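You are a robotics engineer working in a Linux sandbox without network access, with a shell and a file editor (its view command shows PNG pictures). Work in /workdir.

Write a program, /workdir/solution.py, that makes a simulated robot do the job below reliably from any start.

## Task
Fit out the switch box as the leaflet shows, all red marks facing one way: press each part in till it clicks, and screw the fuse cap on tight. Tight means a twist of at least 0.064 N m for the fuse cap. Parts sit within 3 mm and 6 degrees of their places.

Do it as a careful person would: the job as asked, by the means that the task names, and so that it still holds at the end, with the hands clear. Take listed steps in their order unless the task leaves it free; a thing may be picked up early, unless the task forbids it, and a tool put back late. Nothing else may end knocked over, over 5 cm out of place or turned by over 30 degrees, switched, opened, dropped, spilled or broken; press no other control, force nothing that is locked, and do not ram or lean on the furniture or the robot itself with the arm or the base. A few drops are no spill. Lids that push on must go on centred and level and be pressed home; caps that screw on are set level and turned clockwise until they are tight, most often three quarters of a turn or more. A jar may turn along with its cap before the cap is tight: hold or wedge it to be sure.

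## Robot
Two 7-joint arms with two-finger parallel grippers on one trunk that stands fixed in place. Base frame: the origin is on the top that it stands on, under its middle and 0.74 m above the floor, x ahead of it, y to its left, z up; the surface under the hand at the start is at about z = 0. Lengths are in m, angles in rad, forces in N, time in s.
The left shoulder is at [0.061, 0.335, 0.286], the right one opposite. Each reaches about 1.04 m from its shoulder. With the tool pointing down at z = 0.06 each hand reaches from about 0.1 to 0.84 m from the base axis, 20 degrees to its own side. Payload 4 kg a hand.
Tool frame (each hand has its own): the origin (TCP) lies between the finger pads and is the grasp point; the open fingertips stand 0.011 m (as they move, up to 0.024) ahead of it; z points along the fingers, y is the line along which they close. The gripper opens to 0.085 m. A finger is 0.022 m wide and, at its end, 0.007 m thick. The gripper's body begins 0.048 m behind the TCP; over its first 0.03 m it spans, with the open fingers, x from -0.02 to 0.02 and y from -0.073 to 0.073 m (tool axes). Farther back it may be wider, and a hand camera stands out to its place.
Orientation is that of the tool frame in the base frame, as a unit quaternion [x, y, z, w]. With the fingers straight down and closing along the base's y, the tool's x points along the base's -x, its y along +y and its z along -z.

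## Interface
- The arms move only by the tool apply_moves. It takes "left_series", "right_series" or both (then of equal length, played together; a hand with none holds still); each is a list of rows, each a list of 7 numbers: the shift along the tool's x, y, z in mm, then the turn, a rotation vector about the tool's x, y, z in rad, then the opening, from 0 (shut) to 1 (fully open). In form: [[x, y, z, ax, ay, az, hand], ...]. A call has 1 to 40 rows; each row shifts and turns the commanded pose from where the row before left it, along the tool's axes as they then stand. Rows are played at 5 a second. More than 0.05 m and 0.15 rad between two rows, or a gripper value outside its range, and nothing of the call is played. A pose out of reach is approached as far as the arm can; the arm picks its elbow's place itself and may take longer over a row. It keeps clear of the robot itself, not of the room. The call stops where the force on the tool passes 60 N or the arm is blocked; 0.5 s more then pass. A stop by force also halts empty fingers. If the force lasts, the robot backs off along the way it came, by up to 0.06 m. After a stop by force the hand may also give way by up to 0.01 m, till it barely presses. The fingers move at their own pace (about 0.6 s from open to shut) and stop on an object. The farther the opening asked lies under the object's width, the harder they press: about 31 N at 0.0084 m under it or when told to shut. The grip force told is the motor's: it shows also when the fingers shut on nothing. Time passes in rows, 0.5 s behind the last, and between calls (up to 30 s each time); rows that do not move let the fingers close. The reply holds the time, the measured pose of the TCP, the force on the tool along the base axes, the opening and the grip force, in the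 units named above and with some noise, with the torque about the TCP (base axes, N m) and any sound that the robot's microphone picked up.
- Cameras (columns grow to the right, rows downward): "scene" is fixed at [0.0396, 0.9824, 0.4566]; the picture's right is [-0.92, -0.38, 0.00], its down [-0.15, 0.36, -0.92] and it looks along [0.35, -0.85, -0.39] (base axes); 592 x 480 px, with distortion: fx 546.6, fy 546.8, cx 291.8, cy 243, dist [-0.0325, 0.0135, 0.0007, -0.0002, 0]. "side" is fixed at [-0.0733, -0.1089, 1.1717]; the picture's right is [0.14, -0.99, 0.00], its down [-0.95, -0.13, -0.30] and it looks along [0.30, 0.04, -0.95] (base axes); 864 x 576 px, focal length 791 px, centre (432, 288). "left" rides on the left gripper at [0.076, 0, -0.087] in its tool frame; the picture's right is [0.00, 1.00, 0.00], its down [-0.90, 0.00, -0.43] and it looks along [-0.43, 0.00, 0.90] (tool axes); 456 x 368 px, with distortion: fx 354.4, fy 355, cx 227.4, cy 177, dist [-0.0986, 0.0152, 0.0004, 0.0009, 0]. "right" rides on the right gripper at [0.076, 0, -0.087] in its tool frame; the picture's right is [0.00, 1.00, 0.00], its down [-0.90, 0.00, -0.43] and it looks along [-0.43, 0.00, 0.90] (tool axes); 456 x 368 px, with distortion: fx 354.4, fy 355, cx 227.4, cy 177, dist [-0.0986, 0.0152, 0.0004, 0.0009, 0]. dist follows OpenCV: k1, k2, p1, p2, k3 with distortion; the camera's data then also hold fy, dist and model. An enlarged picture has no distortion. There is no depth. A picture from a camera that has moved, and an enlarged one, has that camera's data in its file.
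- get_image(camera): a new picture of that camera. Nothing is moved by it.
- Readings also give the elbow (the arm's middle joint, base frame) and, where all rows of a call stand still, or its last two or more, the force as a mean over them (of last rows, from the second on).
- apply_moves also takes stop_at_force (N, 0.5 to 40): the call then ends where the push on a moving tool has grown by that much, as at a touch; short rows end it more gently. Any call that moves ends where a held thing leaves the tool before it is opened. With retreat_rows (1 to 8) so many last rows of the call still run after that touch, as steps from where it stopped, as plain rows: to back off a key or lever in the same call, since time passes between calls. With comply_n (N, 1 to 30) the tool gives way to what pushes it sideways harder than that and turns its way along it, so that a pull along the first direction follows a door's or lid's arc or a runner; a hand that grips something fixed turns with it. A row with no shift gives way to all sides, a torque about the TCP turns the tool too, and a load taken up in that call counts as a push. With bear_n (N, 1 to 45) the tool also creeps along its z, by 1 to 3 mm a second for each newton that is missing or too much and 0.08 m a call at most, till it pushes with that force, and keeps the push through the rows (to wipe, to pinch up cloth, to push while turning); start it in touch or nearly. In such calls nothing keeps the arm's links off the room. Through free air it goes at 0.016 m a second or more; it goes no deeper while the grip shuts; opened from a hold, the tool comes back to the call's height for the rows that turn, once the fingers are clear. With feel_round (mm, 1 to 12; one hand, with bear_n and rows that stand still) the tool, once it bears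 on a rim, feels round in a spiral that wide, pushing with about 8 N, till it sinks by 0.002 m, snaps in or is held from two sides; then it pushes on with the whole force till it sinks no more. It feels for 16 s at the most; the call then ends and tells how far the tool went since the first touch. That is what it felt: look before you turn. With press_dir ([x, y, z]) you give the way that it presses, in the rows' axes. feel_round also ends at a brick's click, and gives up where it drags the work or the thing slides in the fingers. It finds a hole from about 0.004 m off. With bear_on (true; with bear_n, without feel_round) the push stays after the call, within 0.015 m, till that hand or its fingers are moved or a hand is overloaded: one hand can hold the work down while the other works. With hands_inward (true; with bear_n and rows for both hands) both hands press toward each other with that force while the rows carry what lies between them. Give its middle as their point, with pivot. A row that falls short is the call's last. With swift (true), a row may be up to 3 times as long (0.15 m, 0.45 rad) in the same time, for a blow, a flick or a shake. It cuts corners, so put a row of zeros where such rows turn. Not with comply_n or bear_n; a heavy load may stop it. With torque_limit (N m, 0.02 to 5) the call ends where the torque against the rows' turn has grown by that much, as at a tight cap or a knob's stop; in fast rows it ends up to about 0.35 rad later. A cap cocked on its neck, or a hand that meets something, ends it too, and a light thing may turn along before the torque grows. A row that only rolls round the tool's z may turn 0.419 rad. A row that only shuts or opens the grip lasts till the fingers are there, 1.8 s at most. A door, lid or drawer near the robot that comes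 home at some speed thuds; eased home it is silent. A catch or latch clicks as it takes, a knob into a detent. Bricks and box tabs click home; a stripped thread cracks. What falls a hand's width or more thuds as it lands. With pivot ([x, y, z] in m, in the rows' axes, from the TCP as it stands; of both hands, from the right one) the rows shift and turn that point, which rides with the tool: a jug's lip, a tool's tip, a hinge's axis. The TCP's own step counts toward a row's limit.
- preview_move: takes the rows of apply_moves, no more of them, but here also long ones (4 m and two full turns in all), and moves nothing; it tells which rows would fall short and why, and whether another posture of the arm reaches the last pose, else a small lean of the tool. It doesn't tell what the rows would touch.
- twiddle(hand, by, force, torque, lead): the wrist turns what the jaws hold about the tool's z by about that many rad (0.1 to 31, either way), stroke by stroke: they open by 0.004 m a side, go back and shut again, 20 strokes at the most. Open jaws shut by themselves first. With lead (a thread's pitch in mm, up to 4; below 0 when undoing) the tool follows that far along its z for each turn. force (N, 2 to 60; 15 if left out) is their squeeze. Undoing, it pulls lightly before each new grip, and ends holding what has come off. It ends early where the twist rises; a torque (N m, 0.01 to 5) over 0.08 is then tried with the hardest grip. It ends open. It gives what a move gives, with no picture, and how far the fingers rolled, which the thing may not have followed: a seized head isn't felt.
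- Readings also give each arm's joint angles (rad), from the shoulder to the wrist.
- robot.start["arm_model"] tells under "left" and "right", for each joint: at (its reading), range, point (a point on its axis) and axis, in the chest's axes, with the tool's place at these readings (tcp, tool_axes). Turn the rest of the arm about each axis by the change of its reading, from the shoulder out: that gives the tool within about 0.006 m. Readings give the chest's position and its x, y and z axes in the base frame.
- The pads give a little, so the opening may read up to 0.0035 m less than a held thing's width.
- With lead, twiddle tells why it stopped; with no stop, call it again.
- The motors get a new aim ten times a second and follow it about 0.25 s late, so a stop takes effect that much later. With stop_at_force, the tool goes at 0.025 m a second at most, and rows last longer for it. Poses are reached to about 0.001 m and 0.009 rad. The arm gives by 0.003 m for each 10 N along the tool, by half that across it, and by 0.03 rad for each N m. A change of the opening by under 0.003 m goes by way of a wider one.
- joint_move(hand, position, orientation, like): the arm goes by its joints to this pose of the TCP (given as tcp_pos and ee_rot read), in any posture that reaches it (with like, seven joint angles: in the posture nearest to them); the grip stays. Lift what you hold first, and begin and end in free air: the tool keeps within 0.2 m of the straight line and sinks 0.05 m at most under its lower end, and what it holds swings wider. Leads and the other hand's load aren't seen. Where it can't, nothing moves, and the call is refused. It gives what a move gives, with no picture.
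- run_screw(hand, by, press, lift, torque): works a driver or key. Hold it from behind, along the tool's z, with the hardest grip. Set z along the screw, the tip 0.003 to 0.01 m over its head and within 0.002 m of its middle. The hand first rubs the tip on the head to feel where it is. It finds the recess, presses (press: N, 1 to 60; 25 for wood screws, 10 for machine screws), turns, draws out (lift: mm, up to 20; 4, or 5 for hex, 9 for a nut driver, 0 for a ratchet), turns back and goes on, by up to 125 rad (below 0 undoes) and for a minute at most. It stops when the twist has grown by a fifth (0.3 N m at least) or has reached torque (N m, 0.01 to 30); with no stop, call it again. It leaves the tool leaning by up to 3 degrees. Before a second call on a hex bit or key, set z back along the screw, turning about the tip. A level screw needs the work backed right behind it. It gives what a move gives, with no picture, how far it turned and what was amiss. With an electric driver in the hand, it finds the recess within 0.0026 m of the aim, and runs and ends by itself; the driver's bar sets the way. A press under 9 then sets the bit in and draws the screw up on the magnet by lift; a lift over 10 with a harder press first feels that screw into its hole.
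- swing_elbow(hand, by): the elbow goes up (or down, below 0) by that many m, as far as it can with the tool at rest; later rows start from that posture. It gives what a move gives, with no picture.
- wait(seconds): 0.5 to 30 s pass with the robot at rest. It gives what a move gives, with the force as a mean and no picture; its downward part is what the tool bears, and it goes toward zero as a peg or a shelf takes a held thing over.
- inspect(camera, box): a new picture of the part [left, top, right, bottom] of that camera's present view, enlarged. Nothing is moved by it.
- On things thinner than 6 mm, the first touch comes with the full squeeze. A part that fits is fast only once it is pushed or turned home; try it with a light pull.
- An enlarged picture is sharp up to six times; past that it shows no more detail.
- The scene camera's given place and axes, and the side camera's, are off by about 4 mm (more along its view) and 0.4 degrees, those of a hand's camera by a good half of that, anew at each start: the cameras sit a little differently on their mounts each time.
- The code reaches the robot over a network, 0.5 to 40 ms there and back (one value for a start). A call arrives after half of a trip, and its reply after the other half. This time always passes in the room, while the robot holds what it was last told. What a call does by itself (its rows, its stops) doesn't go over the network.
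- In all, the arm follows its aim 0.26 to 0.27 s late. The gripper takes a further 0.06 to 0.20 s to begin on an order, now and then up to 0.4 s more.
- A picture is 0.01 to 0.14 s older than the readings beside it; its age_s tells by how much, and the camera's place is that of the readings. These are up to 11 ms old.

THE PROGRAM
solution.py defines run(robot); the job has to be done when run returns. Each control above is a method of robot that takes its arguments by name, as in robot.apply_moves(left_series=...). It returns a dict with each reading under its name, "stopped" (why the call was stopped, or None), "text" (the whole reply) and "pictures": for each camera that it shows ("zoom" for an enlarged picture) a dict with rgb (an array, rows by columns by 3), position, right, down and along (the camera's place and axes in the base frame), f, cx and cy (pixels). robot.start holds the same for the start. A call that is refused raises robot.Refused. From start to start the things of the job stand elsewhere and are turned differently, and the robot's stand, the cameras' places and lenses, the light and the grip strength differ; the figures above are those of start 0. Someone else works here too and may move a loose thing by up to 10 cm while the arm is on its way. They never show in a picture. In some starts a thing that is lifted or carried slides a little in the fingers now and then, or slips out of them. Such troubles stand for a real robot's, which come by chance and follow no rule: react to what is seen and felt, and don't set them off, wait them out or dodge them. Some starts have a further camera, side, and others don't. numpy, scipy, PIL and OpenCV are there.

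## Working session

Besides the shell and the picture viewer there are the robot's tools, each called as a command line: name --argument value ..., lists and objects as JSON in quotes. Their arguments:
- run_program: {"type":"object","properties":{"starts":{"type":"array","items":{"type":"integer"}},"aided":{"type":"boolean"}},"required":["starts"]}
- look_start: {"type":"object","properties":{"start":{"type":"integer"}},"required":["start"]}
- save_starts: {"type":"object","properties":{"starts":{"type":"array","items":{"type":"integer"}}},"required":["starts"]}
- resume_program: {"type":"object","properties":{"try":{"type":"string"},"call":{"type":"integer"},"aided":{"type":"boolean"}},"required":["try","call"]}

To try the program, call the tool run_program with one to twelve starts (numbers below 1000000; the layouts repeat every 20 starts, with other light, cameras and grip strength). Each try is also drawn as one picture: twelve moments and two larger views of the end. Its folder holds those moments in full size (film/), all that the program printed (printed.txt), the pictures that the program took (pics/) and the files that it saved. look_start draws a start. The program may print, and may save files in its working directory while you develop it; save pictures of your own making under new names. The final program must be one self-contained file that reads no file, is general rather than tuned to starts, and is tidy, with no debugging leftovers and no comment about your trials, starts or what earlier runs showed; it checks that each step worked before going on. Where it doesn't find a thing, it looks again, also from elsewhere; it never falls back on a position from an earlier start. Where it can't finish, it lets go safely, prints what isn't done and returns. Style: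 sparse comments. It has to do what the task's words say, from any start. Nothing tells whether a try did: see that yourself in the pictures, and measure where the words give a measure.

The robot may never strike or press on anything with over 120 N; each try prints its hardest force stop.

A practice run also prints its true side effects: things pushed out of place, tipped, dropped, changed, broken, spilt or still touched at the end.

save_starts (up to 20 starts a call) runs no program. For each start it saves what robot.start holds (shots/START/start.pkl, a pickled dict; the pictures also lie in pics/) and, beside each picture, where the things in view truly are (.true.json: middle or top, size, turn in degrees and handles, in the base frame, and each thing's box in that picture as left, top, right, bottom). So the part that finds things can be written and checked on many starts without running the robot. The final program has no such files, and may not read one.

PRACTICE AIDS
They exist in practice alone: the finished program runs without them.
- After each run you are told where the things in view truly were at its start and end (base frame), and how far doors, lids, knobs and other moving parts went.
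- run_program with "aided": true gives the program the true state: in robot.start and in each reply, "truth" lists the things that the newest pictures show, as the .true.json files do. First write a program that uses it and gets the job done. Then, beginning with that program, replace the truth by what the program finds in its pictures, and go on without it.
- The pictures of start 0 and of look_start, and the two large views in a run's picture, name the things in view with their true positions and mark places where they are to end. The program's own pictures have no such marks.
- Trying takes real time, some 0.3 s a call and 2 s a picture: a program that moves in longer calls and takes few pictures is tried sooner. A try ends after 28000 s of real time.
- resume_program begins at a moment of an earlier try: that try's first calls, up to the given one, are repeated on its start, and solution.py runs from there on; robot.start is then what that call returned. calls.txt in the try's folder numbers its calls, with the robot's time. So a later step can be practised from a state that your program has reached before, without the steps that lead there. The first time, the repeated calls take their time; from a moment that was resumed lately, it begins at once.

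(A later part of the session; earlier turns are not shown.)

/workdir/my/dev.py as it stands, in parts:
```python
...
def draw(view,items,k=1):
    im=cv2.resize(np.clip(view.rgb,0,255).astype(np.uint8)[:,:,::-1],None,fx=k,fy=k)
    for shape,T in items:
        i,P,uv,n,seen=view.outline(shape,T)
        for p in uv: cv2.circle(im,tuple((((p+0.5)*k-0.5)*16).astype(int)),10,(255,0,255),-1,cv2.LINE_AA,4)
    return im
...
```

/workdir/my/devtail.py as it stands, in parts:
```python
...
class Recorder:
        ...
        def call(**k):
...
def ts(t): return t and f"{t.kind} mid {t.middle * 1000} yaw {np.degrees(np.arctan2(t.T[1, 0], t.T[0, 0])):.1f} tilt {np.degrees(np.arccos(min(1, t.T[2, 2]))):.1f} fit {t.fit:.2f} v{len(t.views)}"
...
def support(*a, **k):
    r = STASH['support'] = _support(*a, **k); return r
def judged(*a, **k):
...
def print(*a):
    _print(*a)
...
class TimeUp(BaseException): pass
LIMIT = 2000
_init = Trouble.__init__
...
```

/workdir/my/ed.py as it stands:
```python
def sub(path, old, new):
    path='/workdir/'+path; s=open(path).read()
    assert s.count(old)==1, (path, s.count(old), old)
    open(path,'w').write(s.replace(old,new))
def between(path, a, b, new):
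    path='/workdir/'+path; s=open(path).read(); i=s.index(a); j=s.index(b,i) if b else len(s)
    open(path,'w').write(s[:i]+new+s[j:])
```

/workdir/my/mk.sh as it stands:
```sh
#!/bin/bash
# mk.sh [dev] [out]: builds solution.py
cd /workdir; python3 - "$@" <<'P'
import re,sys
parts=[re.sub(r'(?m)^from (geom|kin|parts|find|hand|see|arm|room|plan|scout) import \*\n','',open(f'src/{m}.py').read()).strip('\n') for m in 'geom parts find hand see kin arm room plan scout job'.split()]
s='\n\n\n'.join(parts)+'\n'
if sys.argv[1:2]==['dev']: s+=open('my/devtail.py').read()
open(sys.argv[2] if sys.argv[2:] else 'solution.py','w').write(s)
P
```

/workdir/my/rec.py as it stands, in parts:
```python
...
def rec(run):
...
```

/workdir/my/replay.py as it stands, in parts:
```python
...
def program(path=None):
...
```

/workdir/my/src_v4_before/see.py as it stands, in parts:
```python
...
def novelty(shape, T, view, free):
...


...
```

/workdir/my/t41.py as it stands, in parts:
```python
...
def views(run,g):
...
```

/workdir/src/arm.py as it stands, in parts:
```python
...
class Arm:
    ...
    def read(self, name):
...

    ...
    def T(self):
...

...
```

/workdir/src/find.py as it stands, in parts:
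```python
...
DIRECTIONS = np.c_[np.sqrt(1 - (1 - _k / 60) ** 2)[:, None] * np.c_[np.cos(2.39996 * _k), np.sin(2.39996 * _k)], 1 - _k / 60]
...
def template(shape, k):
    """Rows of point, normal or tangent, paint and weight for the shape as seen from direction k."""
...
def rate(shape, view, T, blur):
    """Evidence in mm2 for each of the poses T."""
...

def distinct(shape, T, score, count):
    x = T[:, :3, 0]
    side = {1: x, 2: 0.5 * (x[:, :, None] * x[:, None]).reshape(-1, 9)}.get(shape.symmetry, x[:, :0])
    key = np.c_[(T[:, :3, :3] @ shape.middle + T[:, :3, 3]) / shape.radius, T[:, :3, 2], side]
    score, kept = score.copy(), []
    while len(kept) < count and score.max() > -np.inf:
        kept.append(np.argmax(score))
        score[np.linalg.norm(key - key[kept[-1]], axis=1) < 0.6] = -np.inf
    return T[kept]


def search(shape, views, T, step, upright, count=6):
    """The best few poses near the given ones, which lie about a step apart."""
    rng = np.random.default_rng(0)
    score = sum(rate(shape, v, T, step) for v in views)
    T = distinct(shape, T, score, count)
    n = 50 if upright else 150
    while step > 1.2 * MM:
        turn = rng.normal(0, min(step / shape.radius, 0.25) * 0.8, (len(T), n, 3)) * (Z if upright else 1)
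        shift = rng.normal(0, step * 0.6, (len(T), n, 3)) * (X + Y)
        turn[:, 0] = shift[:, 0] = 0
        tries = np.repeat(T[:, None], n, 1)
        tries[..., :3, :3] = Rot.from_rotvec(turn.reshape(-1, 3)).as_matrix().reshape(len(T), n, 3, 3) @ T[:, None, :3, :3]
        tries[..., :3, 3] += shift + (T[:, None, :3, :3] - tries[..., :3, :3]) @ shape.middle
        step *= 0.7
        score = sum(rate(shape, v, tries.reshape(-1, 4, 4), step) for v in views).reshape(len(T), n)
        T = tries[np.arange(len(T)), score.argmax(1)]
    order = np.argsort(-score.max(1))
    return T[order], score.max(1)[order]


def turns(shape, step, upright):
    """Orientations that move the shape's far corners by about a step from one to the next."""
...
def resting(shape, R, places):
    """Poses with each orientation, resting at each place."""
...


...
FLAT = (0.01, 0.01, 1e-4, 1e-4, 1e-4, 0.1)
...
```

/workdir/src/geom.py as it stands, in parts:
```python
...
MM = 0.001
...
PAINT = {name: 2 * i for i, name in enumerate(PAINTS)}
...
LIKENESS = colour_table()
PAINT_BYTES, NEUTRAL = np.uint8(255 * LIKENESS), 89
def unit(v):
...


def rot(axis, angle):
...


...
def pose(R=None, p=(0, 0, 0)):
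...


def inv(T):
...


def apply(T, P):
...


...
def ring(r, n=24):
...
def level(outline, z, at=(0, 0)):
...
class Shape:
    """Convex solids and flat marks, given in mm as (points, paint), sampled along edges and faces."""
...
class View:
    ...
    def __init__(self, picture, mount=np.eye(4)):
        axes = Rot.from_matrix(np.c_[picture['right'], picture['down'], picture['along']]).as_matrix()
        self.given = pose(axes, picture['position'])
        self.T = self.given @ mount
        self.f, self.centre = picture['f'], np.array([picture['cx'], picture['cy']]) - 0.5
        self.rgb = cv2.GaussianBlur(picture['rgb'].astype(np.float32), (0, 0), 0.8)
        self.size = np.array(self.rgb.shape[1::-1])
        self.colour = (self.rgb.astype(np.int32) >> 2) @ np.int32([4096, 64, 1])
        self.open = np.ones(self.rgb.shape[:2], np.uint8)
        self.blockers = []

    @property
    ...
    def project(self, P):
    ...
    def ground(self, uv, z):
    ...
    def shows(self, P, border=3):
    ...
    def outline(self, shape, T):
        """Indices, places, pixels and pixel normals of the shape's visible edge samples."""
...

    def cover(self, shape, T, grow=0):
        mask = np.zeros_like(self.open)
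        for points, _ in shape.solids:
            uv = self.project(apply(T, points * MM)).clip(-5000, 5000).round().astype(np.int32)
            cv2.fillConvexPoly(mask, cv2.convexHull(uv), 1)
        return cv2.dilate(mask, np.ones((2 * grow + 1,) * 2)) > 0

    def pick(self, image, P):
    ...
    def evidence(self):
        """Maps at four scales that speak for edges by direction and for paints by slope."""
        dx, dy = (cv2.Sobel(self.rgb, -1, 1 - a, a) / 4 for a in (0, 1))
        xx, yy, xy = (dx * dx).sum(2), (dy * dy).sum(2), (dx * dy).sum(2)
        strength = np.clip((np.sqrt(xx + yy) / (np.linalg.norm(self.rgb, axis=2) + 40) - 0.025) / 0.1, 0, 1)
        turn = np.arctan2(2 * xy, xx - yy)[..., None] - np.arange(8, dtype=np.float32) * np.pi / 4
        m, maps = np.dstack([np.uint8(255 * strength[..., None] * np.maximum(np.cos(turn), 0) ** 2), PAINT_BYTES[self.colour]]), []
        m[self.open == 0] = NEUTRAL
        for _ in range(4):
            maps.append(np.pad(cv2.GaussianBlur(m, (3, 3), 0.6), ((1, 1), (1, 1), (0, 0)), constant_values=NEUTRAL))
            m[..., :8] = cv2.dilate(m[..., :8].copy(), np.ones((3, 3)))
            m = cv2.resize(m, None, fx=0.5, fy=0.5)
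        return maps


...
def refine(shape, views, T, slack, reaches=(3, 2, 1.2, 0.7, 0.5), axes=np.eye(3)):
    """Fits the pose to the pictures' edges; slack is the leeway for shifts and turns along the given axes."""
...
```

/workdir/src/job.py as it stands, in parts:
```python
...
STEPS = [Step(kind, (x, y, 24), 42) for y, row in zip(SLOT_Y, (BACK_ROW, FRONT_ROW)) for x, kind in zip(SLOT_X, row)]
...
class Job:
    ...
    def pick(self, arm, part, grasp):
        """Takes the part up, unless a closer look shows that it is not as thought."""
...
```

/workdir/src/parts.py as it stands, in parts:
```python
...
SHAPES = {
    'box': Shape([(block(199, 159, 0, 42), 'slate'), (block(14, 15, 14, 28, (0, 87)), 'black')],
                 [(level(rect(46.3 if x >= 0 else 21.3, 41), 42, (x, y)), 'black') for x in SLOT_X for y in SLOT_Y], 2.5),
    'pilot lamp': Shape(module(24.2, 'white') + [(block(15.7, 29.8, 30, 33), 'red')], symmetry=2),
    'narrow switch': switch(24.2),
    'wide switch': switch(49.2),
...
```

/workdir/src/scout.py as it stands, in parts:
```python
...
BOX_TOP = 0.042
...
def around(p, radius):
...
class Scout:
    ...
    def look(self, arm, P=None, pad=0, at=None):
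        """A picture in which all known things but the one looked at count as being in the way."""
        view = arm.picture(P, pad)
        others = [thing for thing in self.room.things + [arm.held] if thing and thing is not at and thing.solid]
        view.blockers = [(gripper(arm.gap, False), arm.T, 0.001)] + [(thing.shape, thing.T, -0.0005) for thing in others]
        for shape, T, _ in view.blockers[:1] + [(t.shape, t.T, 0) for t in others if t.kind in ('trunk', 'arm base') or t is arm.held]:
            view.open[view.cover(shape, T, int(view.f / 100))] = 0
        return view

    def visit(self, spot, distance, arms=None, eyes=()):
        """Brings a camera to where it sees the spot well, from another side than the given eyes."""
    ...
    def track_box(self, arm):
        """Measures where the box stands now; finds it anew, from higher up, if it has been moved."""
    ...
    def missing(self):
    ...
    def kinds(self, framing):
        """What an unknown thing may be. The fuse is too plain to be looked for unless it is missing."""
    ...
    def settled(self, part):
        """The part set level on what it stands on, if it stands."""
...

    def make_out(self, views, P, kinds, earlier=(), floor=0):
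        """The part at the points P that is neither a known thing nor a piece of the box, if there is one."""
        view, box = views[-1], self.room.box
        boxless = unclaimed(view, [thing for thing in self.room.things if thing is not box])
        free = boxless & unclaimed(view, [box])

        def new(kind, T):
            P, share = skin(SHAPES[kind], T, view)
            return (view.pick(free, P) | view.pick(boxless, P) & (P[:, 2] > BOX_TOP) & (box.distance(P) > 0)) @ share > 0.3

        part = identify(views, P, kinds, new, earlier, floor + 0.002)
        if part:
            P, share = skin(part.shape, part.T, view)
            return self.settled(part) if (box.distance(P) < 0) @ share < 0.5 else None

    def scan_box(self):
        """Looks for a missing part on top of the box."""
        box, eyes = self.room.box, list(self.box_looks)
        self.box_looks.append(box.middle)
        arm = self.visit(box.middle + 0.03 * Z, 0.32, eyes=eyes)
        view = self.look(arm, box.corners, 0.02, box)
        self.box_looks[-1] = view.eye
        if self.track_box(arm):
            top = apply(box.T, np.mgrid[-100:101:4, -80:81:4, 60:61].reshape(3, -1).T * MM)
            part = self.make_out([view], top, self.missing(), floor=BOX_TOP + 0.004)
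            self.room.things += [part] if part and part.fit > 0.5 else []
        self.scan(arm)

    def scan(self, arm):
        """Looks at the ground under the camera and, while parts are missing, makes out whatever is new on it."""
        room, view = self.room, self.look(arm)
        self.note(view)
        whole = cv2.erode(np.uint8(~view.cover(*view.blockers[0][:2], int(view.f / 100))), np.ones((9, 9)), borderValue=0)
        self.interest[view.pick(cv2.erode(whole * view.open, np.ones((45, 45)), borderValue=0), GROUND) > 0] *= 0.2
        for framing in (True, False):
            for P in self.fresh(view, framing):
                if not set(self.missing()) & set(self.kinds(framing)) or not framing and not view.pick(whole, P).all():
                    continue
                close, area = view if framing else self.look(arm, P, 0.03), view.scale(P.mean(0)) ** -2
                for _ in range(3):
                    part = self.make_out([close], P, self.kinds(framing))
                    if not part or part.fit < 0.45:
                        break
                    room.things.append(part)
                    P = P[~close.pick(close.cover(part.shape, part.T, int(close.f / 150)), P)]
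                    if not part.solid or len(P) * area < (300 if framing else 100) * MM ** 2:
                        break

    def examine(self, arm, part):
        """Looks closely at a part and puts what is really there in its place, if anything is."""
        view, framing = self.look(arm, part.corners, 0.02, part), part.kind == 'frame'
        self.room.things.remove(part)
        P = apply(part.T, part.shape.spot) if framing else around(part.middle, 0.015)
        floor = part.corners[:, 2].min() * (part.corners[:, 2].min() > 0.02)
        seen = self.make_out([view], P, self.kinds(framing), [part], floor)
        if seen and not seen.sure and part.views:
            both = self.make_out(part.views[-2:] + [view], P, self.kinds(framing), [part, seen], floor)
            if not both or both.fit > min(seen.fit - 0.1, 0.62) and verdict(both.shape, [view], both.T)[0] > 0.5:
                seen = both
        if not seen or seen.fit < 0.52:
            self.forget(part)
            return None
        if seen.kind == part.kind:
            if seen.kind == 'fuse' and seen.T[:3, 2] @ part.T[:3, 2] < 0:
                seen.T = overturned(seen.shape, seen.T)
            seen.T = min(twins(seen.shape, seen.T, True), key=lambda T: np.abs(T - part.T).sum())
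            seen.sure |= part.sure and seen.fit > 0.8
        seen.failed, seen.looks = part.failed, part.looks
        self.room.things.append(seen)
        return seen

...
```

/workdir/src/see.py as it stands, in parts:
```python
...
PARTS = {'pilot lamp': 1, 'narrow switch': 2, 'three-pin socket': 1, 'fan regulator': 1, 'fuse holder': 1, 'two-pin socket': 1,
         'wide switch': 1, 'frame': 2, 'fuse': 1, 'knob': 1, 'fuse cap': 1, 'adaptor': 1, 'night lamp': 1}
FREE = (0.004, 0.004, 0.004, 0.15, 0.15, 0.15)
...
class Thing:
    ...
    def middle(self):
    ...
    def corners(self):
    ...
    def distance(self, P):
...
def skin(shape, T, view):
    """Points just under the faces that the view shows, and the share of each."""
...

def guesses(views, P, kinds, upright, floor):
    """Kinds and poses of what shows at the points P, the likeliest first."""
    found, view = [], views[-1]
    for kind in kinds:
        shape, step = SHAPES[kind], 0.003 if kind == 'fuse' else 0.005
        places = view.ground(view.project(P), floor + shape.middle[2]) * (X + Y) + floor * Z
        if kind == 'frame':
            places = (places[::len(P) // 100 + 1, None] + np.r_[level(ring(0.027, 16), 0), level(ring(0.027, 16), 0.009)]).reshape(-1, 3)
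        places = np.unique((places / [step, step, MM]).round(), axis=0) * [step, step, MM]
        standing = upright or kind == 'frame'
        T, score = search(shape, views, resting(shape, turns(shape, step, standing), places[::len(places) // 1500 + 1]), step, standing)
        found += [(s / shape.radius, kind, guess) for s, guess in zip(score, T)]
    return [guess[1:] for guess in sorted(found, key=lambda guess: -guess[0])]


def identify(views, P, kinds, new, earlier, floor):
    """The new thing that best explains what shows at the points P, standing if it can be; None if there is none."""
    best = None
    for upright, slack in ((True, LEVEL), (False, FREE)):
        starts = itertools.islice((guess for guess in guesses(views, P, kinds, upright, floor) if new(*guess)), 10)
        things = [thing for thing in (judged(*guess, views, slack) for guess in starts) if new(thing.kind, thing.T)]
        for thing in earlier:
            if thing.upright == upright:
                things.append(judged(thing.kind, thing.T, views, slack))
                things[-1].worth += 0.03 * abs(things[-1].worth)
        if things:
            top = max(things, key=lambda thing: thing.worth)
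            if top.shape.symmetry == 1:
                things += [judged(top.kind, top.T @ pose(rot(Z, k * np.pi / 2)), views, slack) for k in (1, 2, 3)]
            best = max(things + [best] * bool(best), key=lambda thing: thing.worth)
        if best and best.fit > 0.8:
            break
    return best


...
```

View /tmp/o289.png

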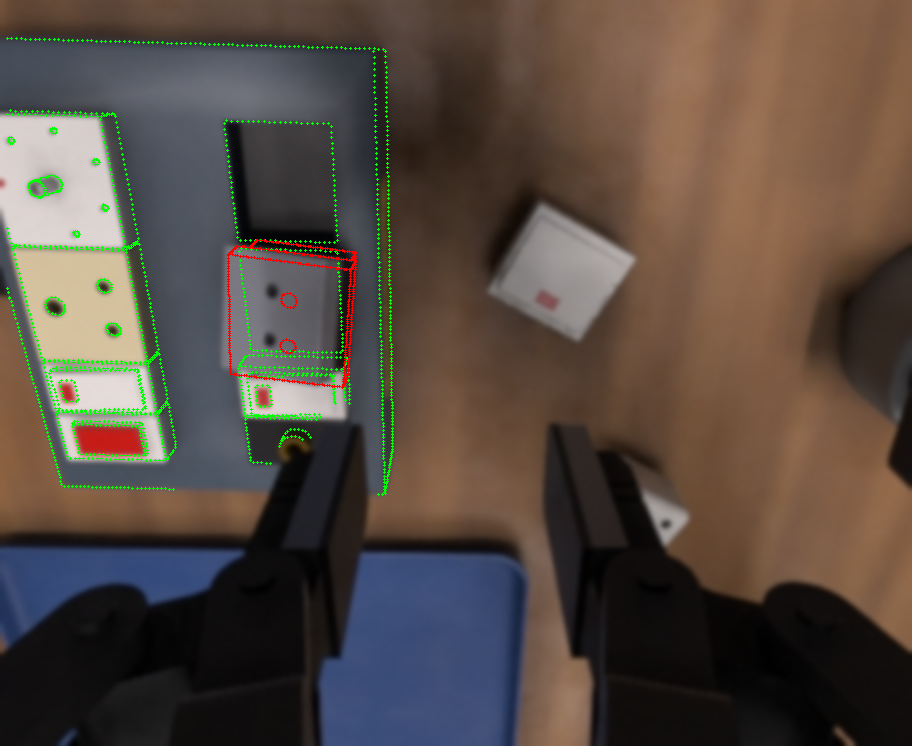

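```bash
cd /workdir/my; cp -r ../src src_v5; export OMP_NUM_THREADS=1 OPENBLAS_NUM_THREADS=1
python3 - <<'P'
from ed import *
sub('src/geom.py',"""        self.blockers = []
""","""        self.blockers, self.accounted = [], np.zeros((2, *self.open.shape), np.uint8)
""")
sub('src/geom.py',"""    def cover(self, shape, T, grow=0):
        mask = np.zeros_like(self.open)
        for points, _ in shape.solids:
            uv = self.project(apply(T, points * MM)).clip(-5000, 5000).round().astype(np.int32)
            cv2.fillConvexPoly(mask, cv2.convexHull(uv), 1)
        return cv2.dilate(mask, np.ones((2 * grow + 1,) * 2)) > 0
""","""    def draw(self, pieces, T):
        paints = np.zeros_like(self.open)
        for points, paint in sorted(pieces, key=lambda piece: piece[0][:, 2].max()):
            uv = self.project(apply(T, points * MM)).clip(-5000, 5000).round().astype(np.int32)
            cv2.fillConvexPoly(paints, cv2.convexHull(uv), PAINT[paint])
        return paints

    def cover(self, shape, T, grow=0):
        return cv2.dilate(self.draw(shape.solids, T), np.ones((2 * grow + 1,) * 2)) > 0

    def account_for(self, shape, T):
        \"\"\"Notes the edges and paints that a known thing explains, so that they are no evidence of another.\"\"\"
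        paints, (_, P, uv, _, _) = self.draw(shape.solids + shape.marks, T), self.outline(shape, T)
        for pixel, scale in zip(uv.round().astype(int).tolist(), self.scale(P)):
            cv2.circle(self.accounted[0], pixel, int(0.0016 * scale) + 1, 1, -1)
        self.accounted[1] = (paints > 0) & (np.maximum(LIKENESS[self.colour, paints], LIKENESS[self.colour, paints + 1]) > 0.7)
""")
sub('src/geom.py',"""        m[self.open == 0] = NEUTRAL
""","""        for layers, accounted in zip((m[..., :8], m[..., 8:]), self.accounted > 0):
            layers[accounted] = np.minimum(layers[accounted], NEUTRAL)
        m[self.open == 0] = NEUTRAL
""")
P
cat > t43.py <<'P'
# novelty of on-box candidates: t43.py RUN stop call...
import sys,time
from t41 import *
RUN=sys.argv[1]
g=program(); globals().update({k:v for k,v in g.items() if not k.startswith('__')})
start,calls,F=R.rec(RUN)
class Rb: pass
r=Rb(); r.start=start; g['REC']=Recorder.__new__(Recorder); g['REC'].__dict__.update(n=0,t=0,truth=[])
job=Job(r); room=job.room
want=set(map(int,sys.argv[3:]))
def nov(shape,v,T):
    k=np.argmax(DIRECTIONS@unit(apply(inv(T),v.eye)-shape.middle))
    return rate(shape,v,T[None],0.002)[0]/template(shape,k)[:,7].sum()
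for n,k,rd,make in views(RUN,g):
    if n not in want: continue
    t=[t for t in rd['truth'] if t['name']=='switch box'][0]
    room.box=box=Thing('box',pose(rot(Z,np.radians(t['yaw'])),np.r_[t['centre'][:2],0])@pose(p=[0,-0.008,0])); room.things=[box]
    for st in STEPS[:int(sys.argv[2])]:
        sh=SHAPES[st.kind]; box.shape=Shape(box.shape.solids+[(p+st.seat,c) for p,c in sh.solids],box.shape.marks+[(p+st.seat,c) for p,c in sh.marks],2)
    v=make(); box.T=refine(box.shape,[v],box.T,FLAT); v.blockers.append((box.shape,box.T,-0.0005)); v.account_for(box.shape,box.T)
    top = apply(box.T, np.mgrid[-100:101:4, -80:81:4, 60:61].reshape(3, -1).T * MM)
    im=cv2.resize(v.rgb[:,:,::-1].astype(np.uint8),None,fx=2,fy=2); im2=v.rgb[:,:,::-1].astype(np.uint8); im2[v.accounted[1]>0]=(255,0,0); im2[v.accounted[0]>0]=(0,255,0)
    for kind in ('two-pin socket','narrow switch','wide switch','pilot lamp','fuse holder','knob','fuse','frame','adaptor','fuse cap'):
        t0=time.time(); p=job.scout.make_out([v],top,[kind],floor=0.046); print(n,kind,ts(p),p and p.sure,p and 'nov %.2f'%nov(p.shape,v,p.T),'%.1fs'%(time.time()-t0))
        if p and kind=='two-pin socket':
            for u in v.outline(p.shape,p.T)[2]: cv2.circle(im,tuple(int(x) for x in (u+0.5)*2),1,(0,0,255),-1)
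    t=[t for t in rd['truth'] if t['name'].startswith('two-pin')][0]; print(t)
    cv2.imwrite(f'/tmp/o{n}.png',np.hstack([im,cv2.resize(im2,im.shape[1::-1])]))
P
./mk.sh dev; python3 t43.py 027_start60 6 289 306
```

```text
289 two-pin socket two-pin socket mid [311.1 -35.2  57. ] yaw 81.6 tilt 0.0 fit 0.61 v1 False nov 0.07 1.3s
289 narrow switch narrow switch mid [296.2 -40.7  69.6] yaw -7.1 tilt 170.5 fit 0.55 v1 False nov 0.03 2.0s
289 wide switch wide switch mid [304.7 -35.   76. ] yaw -95.6 tilt 157.9 fit 0.62 v1 False nov 0.13 2.1s
289 pilot lamp pilot lamp mid [296.4 -35.6  74.3] yaw -1.8 tilt 155.2 fit 0.59 v1 False nov 0.05 1.0s
289 fuse holder fuse holder mid [296.1 -35.   73. ] yaw -1.7 tilt 154.9 fit 0.63 v1 False nov 0.06 1.1s
289 knob knob mid [315.  -49.   64.3] yaw -16.4 tilt 74.2 fit 0.74 v1 False nov 0.14 2.0s
289 fuse fuse mid [286.5 -23.   64.1] yaw 74.5 tilt 26.6 fit 0.80 v1 False nov 0.16 0.2s
289 frame frame mid [ 305.9 -156.3   47. ] yaw -2.2 tilt 0.0 fit 0.42 v1 False nov 0.02 0.2s
289 adaptor adaptor mid [308.3 -30.9  77.7] yaw -9.5 tilt 168.2 fit 0.49 v1 False nov 0.04 2.1s
289 fuse cap fuse cap mid [307.2 -75.4  61.1] yaw 6.9 tilt 74.8 fit 0.66 v1 False nov 0.11 0.2s
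{'name': 'two-pin socket module', 'centre': [0.308, -0.03, 0.057], 'size': [0.049, 0.045, 0.03], 'yaw': -97.0, 'tilt': 25, 'foot_top_z': [0.029, 0.084]}
306 two-pin socket two-pin socket mid [312.7 -36.5  57. ] yaw 77.2 tilt 0.0 fit 0.56 v1 False nov 0.06 1.1s
306 narrow switch narrow switch mid [289.8 -49.7  74.7] yaw 86.4 tilt 66.7 fit 0.37 v1 False nov 0.05 1.8s
306 wide switch wide switch mid [313.3 -42.5  83.4] yaw -168.8 tilt 124.8 fit 0.60 v1 False nov 0.02 1.9s
306 pilot lamp pilot lamp mid [396.5   4.4  70.5] yaw 89.3 tilt 0.0 fit 0.57 v1 False nov -0.09 1.1s
306 fuse holder fuse holder mid [309.8 -59.7  69.5] yaw -43.0 tilt 116.2 fit 0.59 v1 False nov -0.01 1.1s
306 knob knob mid [325.3 -43.4  63.3] yaw -109.8 tilt 88.6 fit 0.68 v1 False nov 0.12 1.9s
306 fuse fuse mid [299.8 -47.2  55.6] yaw -177.6 tilt 76.8 fit 0.68 v1 False nov 0.15 0.2s
306 frame frame mid [ 353.5 -132.9   59. ] yaw 0.1 tilt 0.0 fit 0.39 v1 False nov -0.01 0.2s
306 adaptor adaptor mid [312.2 -30.2  78.9] yaw -11.5 tilt 158.9 fit 0.52 v1 False nov 0.11 1.9s
306 fuse cap fuse cap mid [310.8 -86.   60.9] yaw 160.7 tilt 108.2 fit 0.61 v1 False nov 0.05 0.2s
{'name': 'two-pin socket module', 'centre': [0.308, -0.03, 0.057], 'size': [0.049, 0.045, 0.03], 'yaw': -97.0, 'tilt': 25, 'foot_top_z': [0.029, 0.084]}
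```

```bash
cd /workdir/my; export OMP_NUM_THREADS=1 OPENBLAS_NUM_THREADS=1
cat > t44.py <<'P'
exec(open('t43.py').read().split("    for kind in ('two")[0]+'''
    t=[t for t in rd['truth'] if t['name'].startswith('two-pin')][0]; sh=SHAPES['two-pin socket']; res=[]
    for az in np.arange(24)*np.pi/12:
        Rm=rot(np.array([np.cos(az),np.sin(az),0]),np.radians(25))@rot(Z,np.radians(t['yaw']))
        j=judged('two-pin socket',pose(Rm,np.array(t['centre'])-Rm@sh.middle),[v],FREE); res.append((j.fit,az,j))
    res.sort(key=lambda x:-x[0])
    for f,az,j in res[:3]: print(n,az,ts(j),support(sh,[v],j.T),nov(sh,v,j.T),j.corners[:,2].min())
    j=res[0][2]
    for u in v.outline(sh,j.T)[2]: cv2.circle(im,tuple(int(x) for x in (u+0.5)*2),1,(0,0,255),-1)
    c=(v.project(j.middle)*2).astype(int); a,b=max(c[1]-150,0),max(c[0]-150,0); im2=cv2.resize(im2,im.shape[1::-1]); im0=cv2.resize(v.rgb[:,:,::-1].astype(np.uint8),None,fx=2,fy=2)
    cv2.imwrite(f'/tmp/o{n}.png',np.hstack([x[a:a+300,b:b+300] for x in (im0,im,im2)]))
''')
P
python3 t44.py 027_start60 6 289 306; python3 -c "
import cv2,numpy as np
cv2.imwrite('/tmp/m.png',cv2.resize(np.vstack([cv2.imread(f'/tmp/o{n}.png') for n in (289,306)]),None,fx=1.3,fy=1.3))"
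```

```text
289 0.5235987755982988 two-pin socket mid [309.5 -28.1  53.2] yaw -96.7 tilt 22.6 fit 0.91 v1 (np.float64(0.9492406411770439), np.float64(322.0111243416004)) 0.23705517862937164 0.028046278251022478
289 0.7853981633974483 two-pin socket mid [309.5 -28.1  53.2] yaw -96.7 tilt 22.6 fit 0.91 v1 (np.float64(0.9393606231592998), np.float64(326.62631382086755)) 0.23936183663853328 0.028069303759622584
289 1.0471975511965976 two-pin socket mid [309.5 -28.1  53.2] yaw -96.7 tilt 22.5 fit 0.89 v1 (np.float64(0.8982889196766283), np.float64(341.5300589316571)) 0.23890358573955206 0.02807292068625091
306 0.5235987755982988 two-pin socket mid [307.  -29.7  56.1] yaw -96.5 tilt 24.6 fit 0.68 v1 (np.float64(0.6620268101616709), np.float64(228.3376401694606)) 0.13731403286221378 0.03042880495406703
306 0.7853981633974483 two-pin socket mid [307.  -29.6  56. ] yaw -96.5 tilt 24.7 fit 0.68 v1 (np.float64(0.6619879478901297), np.float64(228.32910748629925)) 0.1340214301566269 0.030359002931078058
306 1.0471975511965976 two-pin socket mid [307.  -29.6  56. ] yaw -96.5 tilt 24.8 fit 0.68 v1 (np.float64(0.661935383925983), np.float64(228.31953505353192)) 0.13301372957703078 0.030349019899740107Traceback (most recent call last):
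  File "<string>", line 3, in <module>
    cv2.imwrite('/tmp/m.png',cv2.resize(np.vstack([cv2.imread(f'/tmp/o{n}.png') for n in (289,306)]),None,fx=1.3,fy=1.3))
                                        ~~~~~~~~~^^^^^^^^^^^^^^^^^^^^^^^^^^^^^^^^^^^^^^^^^^^^^^^^^^^
    return _nx.concatenate(arrs, 0, dtype=dtype, casting=casting)
           ~~~~~~~~~~~~~~~^^^^^^^^^^^^^^^^^^^^^^^^^^^^^^^^^^^^^^^
ValueError: all the input array dimensions except for the concatenation axis must match exactly, but along dimension 1, the array at index 0 has size 900 and the array at index 1 has size 558
```

View /tmp/m.png

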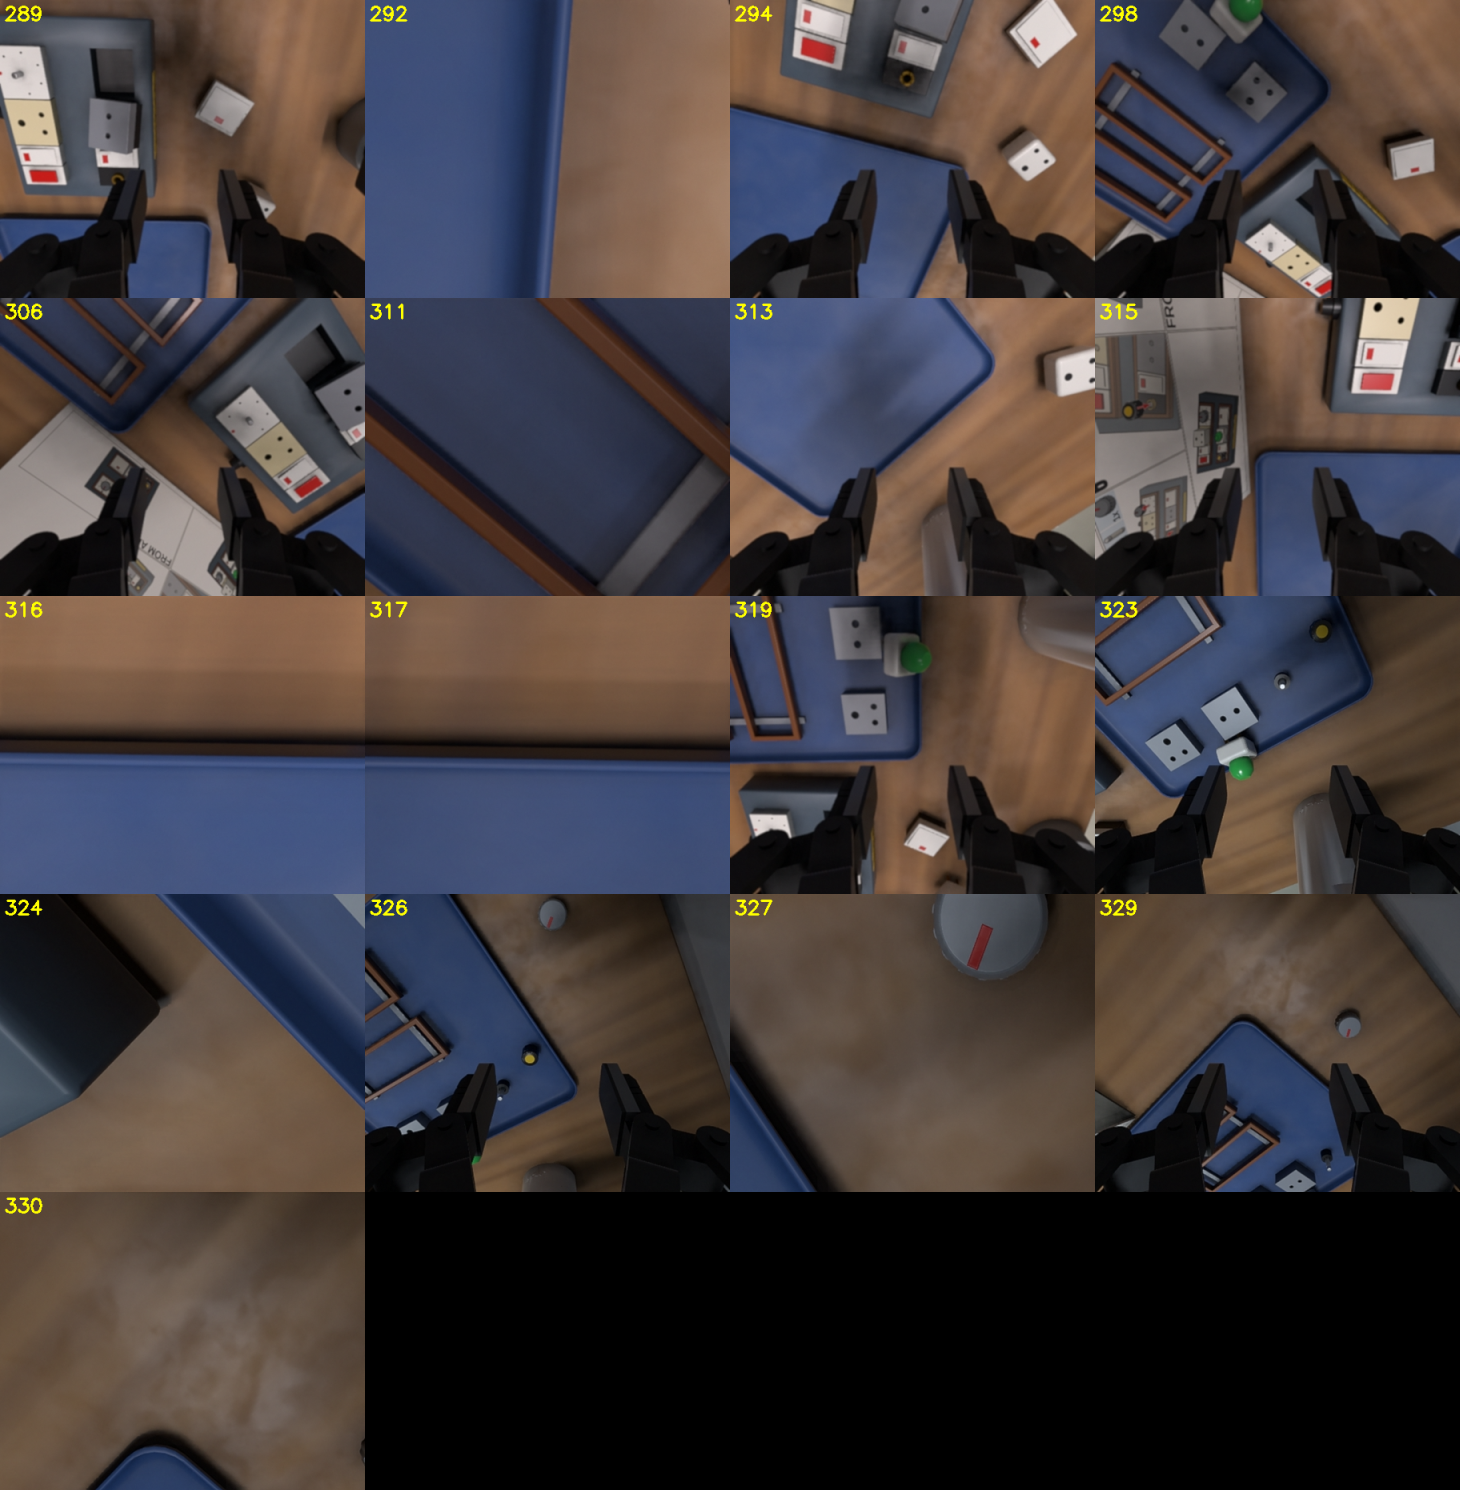

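```bash
cd /workdir/my; export OMP_NUM_THREADS=1 OPENBLAS_NUM_THREADS=1
python3 - <<'P'
from ed import *
sub('src/find.py',"""        shift = rng.normal(0, step * 0.6, (len(T), n, 3)) * (X + Y)
""","""        shift = rng.normal(0, step * 0.6, (len(T), n, 3)) * (X + Y)
        shift += rng.normal(0, step * (not upright), (len(T), n, 1)) * unit(views[-1].eye - T[:, None, :3, 3])
""")
sub('src/find.py',"""def distinct(shape""","""def novelty(shape, view, T):
    \"\"\"How much speaks for the shape at T that nothing known accounts for; 0 if nothing does.\"\"\"
    rows = template(shape, np.argmax(DIRECTIONS @ (apply(inv(T), view.eye) - shape.middle)))
    return rate(shape, view, T[None], 0.002)[0] / rows[:, 7].sum()


def distinct(shape""")
between('src/see.py',"def guesses(","def identify(",'''def guesses(views, P, kinds, upright, floors):
    """Kinds and poses of what shows at the points P and rests at one of the heights, the likeliest first."""
    found, view = [], views[-1]
    for kind in kinds:
        shape, step, standing = SHAPES[kind], 0.003 if kind == 'fuse' else 0.005, upright or kind == 'frame'
        places = np.concatenate([view.ground(view.project(P), z + shape.middle[2]) * (X + Y) + z * Z for z in floors])
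        if kind == 'frame':
            places = (places[::len(places) // 100 + 1, None] + np.r_[level(ring(0.027, 16), 0), level(ring(0.027, 16), 0.009)]).reshape(-1, 3)
        places = np.unique((places / [step, step, MM]).round(), axis=0) * [step, step, MM]
        places = np.random.default_rng(0).permutation(places)[:1500]
        T, score = search(shape, views, resting(shape, turns(shape, step, standing), places), step, standing)
        found += [(s / shape.radius, kind, guess) for s, guess in zip(score, T)]
    return [guess[1:] for guess in sorted(found, key=lambda guess: -guess[0])]


''')
sub('src/see.py',"new, earlier, floor):","new, earlier, floors):")
sub('src/see.py',"upright, floor) if","upright, floors) if")
sub('src/scout.py',"earlier=(), floor=0):","earlier=(), floors=(0.002,)):")
sub('src/scout.py',"earlier, floor + 0.002)","earlier, floors)")
P
cat > t45.py <<'P'
# on-box search in all views of the dropped socket
import sys,time
from t41 import *
RUN=sys.argv[1]
g=program(); globals().update({k:v for k,v in g.items() if not k.startswith('__')})
start,calls,F=R.rec(RUN)
class Rb: pass
r=Rb(); r.start=start; g['REC']=Recorder.__new__(Recorder); g['REC'].__dict__.update(n=0,t=0,truth=[])
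job=Job(r); room=job.room; shape=SHAPES['box']
for st in STEPS[:6]:
    sh=SHAPES[st.kind]; shape=Shape(shape.solids+[(p+st.seat,c) for p,c in sh.solids],shape.marks+[(p+st.seat,c) for p,c in sh.marks],2)
BT=None; count=0
for n,k,rd,make in views(RUN,g):
    if n<288: continue
    v=make(); c=np.array([.308,-.03,.057])
    if not v.shows(c+level(ring(0.035,8),0),5).all(): continue
    t=[t for t in rd['truth'] if t['name']=='switch box']
    if not t: continue
    t=t[0]; room.box=box=Thing('box',pose(rot(Z,np.radians(t['yaw'])),np.r_[t['centre'][:2],0])@pose(p=[0,-0.008,0])); room.things=[box]; box.shape=shape
    box.T=refine(box.shape,[v],box.T,FLAT); v.blockers.append((box.shape,box.T,-0.0005)); v.account_for(box.shape,box.T)
    top = apply(box.T, np.mgrid[-100:101:4, -80:81:4, 60:61].reshape(3, -1).T * MM)
    kind='two-pin socket'; t0=time.time(); p=job.scout.make_out([v],top,[kind],floors=(0.042,))
    q=p and job.scout.make_out([v],around(p.middle,0.015),[kind],[p],floors=(0.03,0.042,0.054))
    print(n,v.size,'%.0f'%(1000*np.linalg.norm(v.eye-c)),*[(ts(x)[15:],'%.2f'%novelty(x.shape,v,x.T)) for x in (p,q) if x],'%.1fs'%(time.time()-t0))
    count+=1
    if count>14: break
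P
./mk.sh dev; python3 t45.py 027_start60
```

```text
289 [456 373] 278 ('mid [309.3 -28.3  53.7] yaw 83.4 tilt 22.8 fit 0.92 v1', '0.25') ('mid [309.3 -28.3  53.7] yaw 83.4 tilt 22.8 fit 0.92 v1', '0.25') 1.4s
400 [456 373] 232 ('mid [304.4 -31.6  56.9] yaw 87.7 tilt 31.5 fit 0.84 v1', '0.26') ('mid [304.8 -29.3  54.6] yaw 84.3 tilt 27.2 fit 0.95 v1', '0.25') 1.4s
637 [456 373] 290 ('mid [306.  -30.4  57.1] yaw 84.9 tilt 28.9 fit 0.94 v1', '0.31') ('mid [306.6 -30.1  57.2] yaw 84.1 tilt 27.4 fit 0.93 v1', '0.25') 1.4s
791 [456 373] 218 ('mid [307.5 -30.4  55.9] yaw 85.1 tilt 20.3 fit 0.94 v1', '0.18') ('mid [307.5 -29.7  55.9] yaw 84.1 tilt 22.1 fit 0.94 v1', '0.19') 1.3s
929 [456 373] 314 ('mid [299.3 -29.   67.1] yaw 80.4 tilt 24.5 fit 0.76 v1', '0.16') ('mid [302.4 -28.7  63.4] yaw 81.2 tilt 24.4 fit 0.79 v1', '0.16') 1.3s
1104 [456 373] 315 ('mid [301.7 -30.3  55.1] yaw 87.7 tilt 35.2 fit 0.93 v1', '0.30') ('mid [302.2 -29.9  53.5] yaw 87.5 tilt 30.4 fit 0.93 v1', '0.30') 1.4s
```

```bash
cd /workdir/my; export OMP_NUM_THREADS=1 OPENBLAS_NUM_THREADS=1
python3 - <<'P'
from ed import *
sub('src/see.py',"""        places = np.random.default_rng(0).permutation(places)[:1500]
        T, score = search(shape, views, resting(shape, turns(shape, step, standing), places), step, standing)
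""","""        R = turns(shape, step, standing)
        T, score = search(shape, views, resting(shape, R, np.random.default_rng(0).permutation(places)[:500000 // len(R)]), step, standing)
""")
between('src/scout.py',"        def new(kind, T):","    def scan(self",'''        def new(kind, T):
            P, share = skin(SHAPES[kind], T, view)
            on_top = (view.pick(boxless, P) & (P[:, 2] > BOX_TOP) & (box.distance(P) > 0)) @ share > 0.4
            return view.pick(free, P) @ share > 0.3 or on_top and novelty(SHAPES[kind], view, T) > 0.1

        part = identify(views, P, kinds, new, earlier, floors)
        if part and (box.distance(part.middle[None] * (X + Y) + 0.02 * Z)[0] > 0 or new(part.kind, part.T)):
            return self.settled(part)

    def scan_box(self):
        """Looks for a missing part on top of the box."""
        box, eyes = self.room.box, list(self.box_looks)
        self.box_looks.append(box.middle)
        arm = self.visit(box.middle + 0.03 * Z, 0.32, eyes=eyes)
        if self.track_box(arm):
            view = self.look(arm, box.corners, 0.02)
            self.box_looks[-1] = view.eye
            top = apply(box.T, np.mgrid[-100:101:3, -80:81:3, 60:61].reshape(3, -1).T * MM)
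            part = self.make_out([view], top, self.missing(), floors=(BOX_TOP + 0.003,))
            self.room.things += [part] if part and part.fit > 0.5 else []
        self.scan(arm)

''')
sub('src/scout.py',"""            view.open[view.cover(shape, T, int(view.f / 100))] = 0
""","""            view.open[view.cover(shape, T, int(view.f / 100))] = 0
        if self.box_used and at is not self.room.box:
            view.account_for(self.room.box.shape, self.room.box.T)
""")
sub('src/scout.py',"""        P = apply(part.T, part.shape.spot) if framing else around(part.middle, 0.015)
        floor = part.corners[:, 2].min() * (part.corners[:, 2].min() > 0.02)
        seen = self.make_out([view], P, self.kinds(framing), [part], floor)
""","""        raised = part.corners[:, 2].min() > 0.02
        P = apply(part.T, part.shape.spot) if framing else around(part.middle, 0.025 if raised else 0.015)
        floors = (0.028, BOX_TOP, 0.054) if raised else (0.002,)
        seen = self.make_out([view], P, self.kinds(framing), [part], floors)
""")
sub('src/scout.py',"[part, seen], floor)","[part, seen], floors)")
P
cat > t46.py <<'P'
# false on-box candidates in clean views
import sys,time
from t41 import *
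RUN=sys.argv[1]
g=program(); globals().update({k:v for k,v in g.items() if not k.startswith('__')})
start,calls,F=R.rec(RUN)
class Rb: pass
r=Rb(); r.start=start; g['REC']=Recorder.__new__(Recorder); g['REC'].__dict__.update(n=0,t=0,truth=[])
job=Job(r); room=job.room; shapes=[SHAPES['box']]
for st in STEPS:
    sh=SHAPES[st.kind]; shape=shapes[-1]; shapes.append(Shape(shape.solids+[(p+st.seat,c) for p,c in sh.solids],shape.marks+[(p+st.seat,c) for p,c in sh.marks],2))
done=[int(l.split()[0]) for l in open(f'/workdir/runs/{RUN}/log.txt') if ' done ' in l]
for n,k,rd,make in views(RUN,g):
    if n not in list(map(int,sys.argv[2:])): continue
    v=make()
    t=[t for t in rd['truth'] if t['name']=='switch box']
    t=t[0]; room.box=box=Thing('box',pose(rot(Z,np.radians(t['yaw'])),np.r_[t['centre'][:2],0])@pose(p=[0,-0.008,0])); room.things=[box]; box.shape=shapes[sum(d<=n for d in done)]
    box.T=refine(box.shape,[v],box.T,FLAT); v.blockers.append((box.shape,box.T,-0.0005)); v.account_for(box.shape,box.T)
    top = apply(box.T, np.mgrid[-90:91:3, -70:71:3, 60:61].reshape(3, -1).T * MM)
    for kind in PARTS:
        t0=time.time(); x=job.scout.make_out([v],top,[kind],floors=(0.045,))
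        if x and x.fit>0.5: print(n,ts(x),'%.2f'%novelty(x.shape,v,x.T),'%.1fs'%(time.time()-t0))
P
./mk.sh dev; grep -E " done |calib|== " ../runs/027_start60/log.txt | head -20; python3 - <<'P'
from t41 import *
start,calls,F=R.rec('027_start60')
print([(n,calls[n-1][1]['box']) for n in sorted(F) if 20<n<48 or 180<n<290])
P
```

```text
  31   74.5 calib right [-0.3  2.6 -3.7] [0.1 0.1 0. ] box [352.7 -28.9  -0.3] yaw -91.9 tilt 0.0 sup 0.88
  40  109.4 calib left [1.1 1.5 0.3] [ 0.2 -0.2  0.1] box [353.2 -29.4  -0.4] yaw -91.8 tilt 0.0 sup 0.95
 138  306.3 == pilot lamp
 163  358.1 done pilot lamp (-62.5, 42, 24) clicks 1
 163  358.1 == narrow switch
 186  388.8 done narrow switch (-37.5, 42, 24) clicks 2
 186  388.8 == three-pin socket
 207  424.4 done three-pin socket (0, 42, 24) clicks 3
 207  424.4 == fan regulator
 229  457.7 done fan regulator (50, 42, 24) clicks 4
 229  457.7 == fuse holder
 252  492.7 done fuse holder (-62.5, -42, 24) clicks 5
 252  492.7 == narrow switch
 276  535.6 done narrow switch (-37.5, -42, 24) clicks 6
 276  535.6 == two-pin socket
 287  560.1 == two-pin socket
 456  819.5 == two-pin socket
 512  912.9 == two-pin socket
 702 1178.3 == two-pin socket
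 862 1462.1 == two-pin socket
[(22, [0, 0, 456, 368]), (25, [139, 74, 328, 270]), (27, [72, 51, 385, 292]), (29, [132, 74, 314, 269]), (31, [72, 47, 388, 280]), (34, [103, 64, 349, 285]), (36, [78, 2, 412, 325]), (38, [110, 53, 357, 277]), (40, [62, 0, 396, 319]), (43, [194, 132, 259, 214]), (44, [0, 0, 456, 368]), (45, [177, 197, 274, 280]), (47, [194, 133, 259, 216]), (186, [166, 106, 286, 196]), (189, [155, 66, 296, 214]), (190, [0, 0, 456, 368]), (197, [0, 0, 456, 368]), (199, [0, 0, 456, 368]), (207, [166, 87, 288, 216]), (210, [153, 61, 299, 214]), (211, [0, 0, 456, 368]), (218, [0, 0, 456, 368]), (220, [0, 0, 456, 368]), (229, [166, 89, 291, 220]), (232, [154, 82, 298, 197]), (233, [0, 0, 456, 368]), (240, [0, 0, 456, 368]), (242, [0, 0, 456, 368]), (252, [165, 106, 287, 196]), (256, [156, 83, 295, 194]), (257, [0, 0, 456, 368]), (264, [0, 0, 456, 368]), (266, [0, 0, 456, 368]), (276, [167, 106, 286, 194]), (280, [154, 65, 296, 214]), (281, [0, 0, 456, 368]), (289, [0, 0, 456, 368])]
```

```bash
cd /workdir/my; export OMP_NUM_THREADS=1 OPENBLAS_NUM_THREADS=1
python3 t46.py 027_start60 36 40 186 207 229 252 276 264
```

```text
36 fuse mid [401.3  18.8  51.7] yaw 50.9 tilt 96.4 fit 0.77 v1 0.11 0.4s
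36 fuse cap mid [323.5 -11.1  55.1] yaw -8.5 tilt 119.4 fit 0.57 v1 0.11 0.2s
207 fuse mid [392.9 -68.1  52.2] yaw -108.0 tilt 87.8 fit 0.78 v1 0.18 0.3s
264 fuse mid [337.1 -48.6  49.2] yaw -107.7 tilt 104.0 fit 0.91 v1 0.14 0.3s
```

```bash
cd /workdir; grep -h "end cpu" runs/02[2-7]*/log.txt; free -m; nproc; cat /sys/fs/cgroup/memory.max 2>/dev/null; ls runs | grep 026; sed -i 's/^LIMIT = 2000/LIMIT = 1600/' my/devtail.py; my/mk.sh dev; python3 -c "
import ast;ast.parse(open('solution.py').read())"
```

```text
 498  893.1 end cpu 97 rss 407
 513  924.1 end cpu 83 rss 395
1928 4185.1 end cpu 495 rss 605
 636 1060.4 end cpu 96 rss 499
 538  941.2 end cpu 139 rss 647
 558 1056.0 end cpu 216 rss 769
 519  939.7 end cpu 135 rss 396
 562 1055.5 end cpu 93 rss 401
 440  787.7 end cpu 186 rss 987
 518  834.4 end cpu 87 rss 399
1211 2002.9 end cpu 545 rss 396 /workdir/runs/027_start60
               total        used        free      shared  buff/cache   available
Mem:            3984         231        3826          13         102        3753
Swap:              0           0           0
2
```

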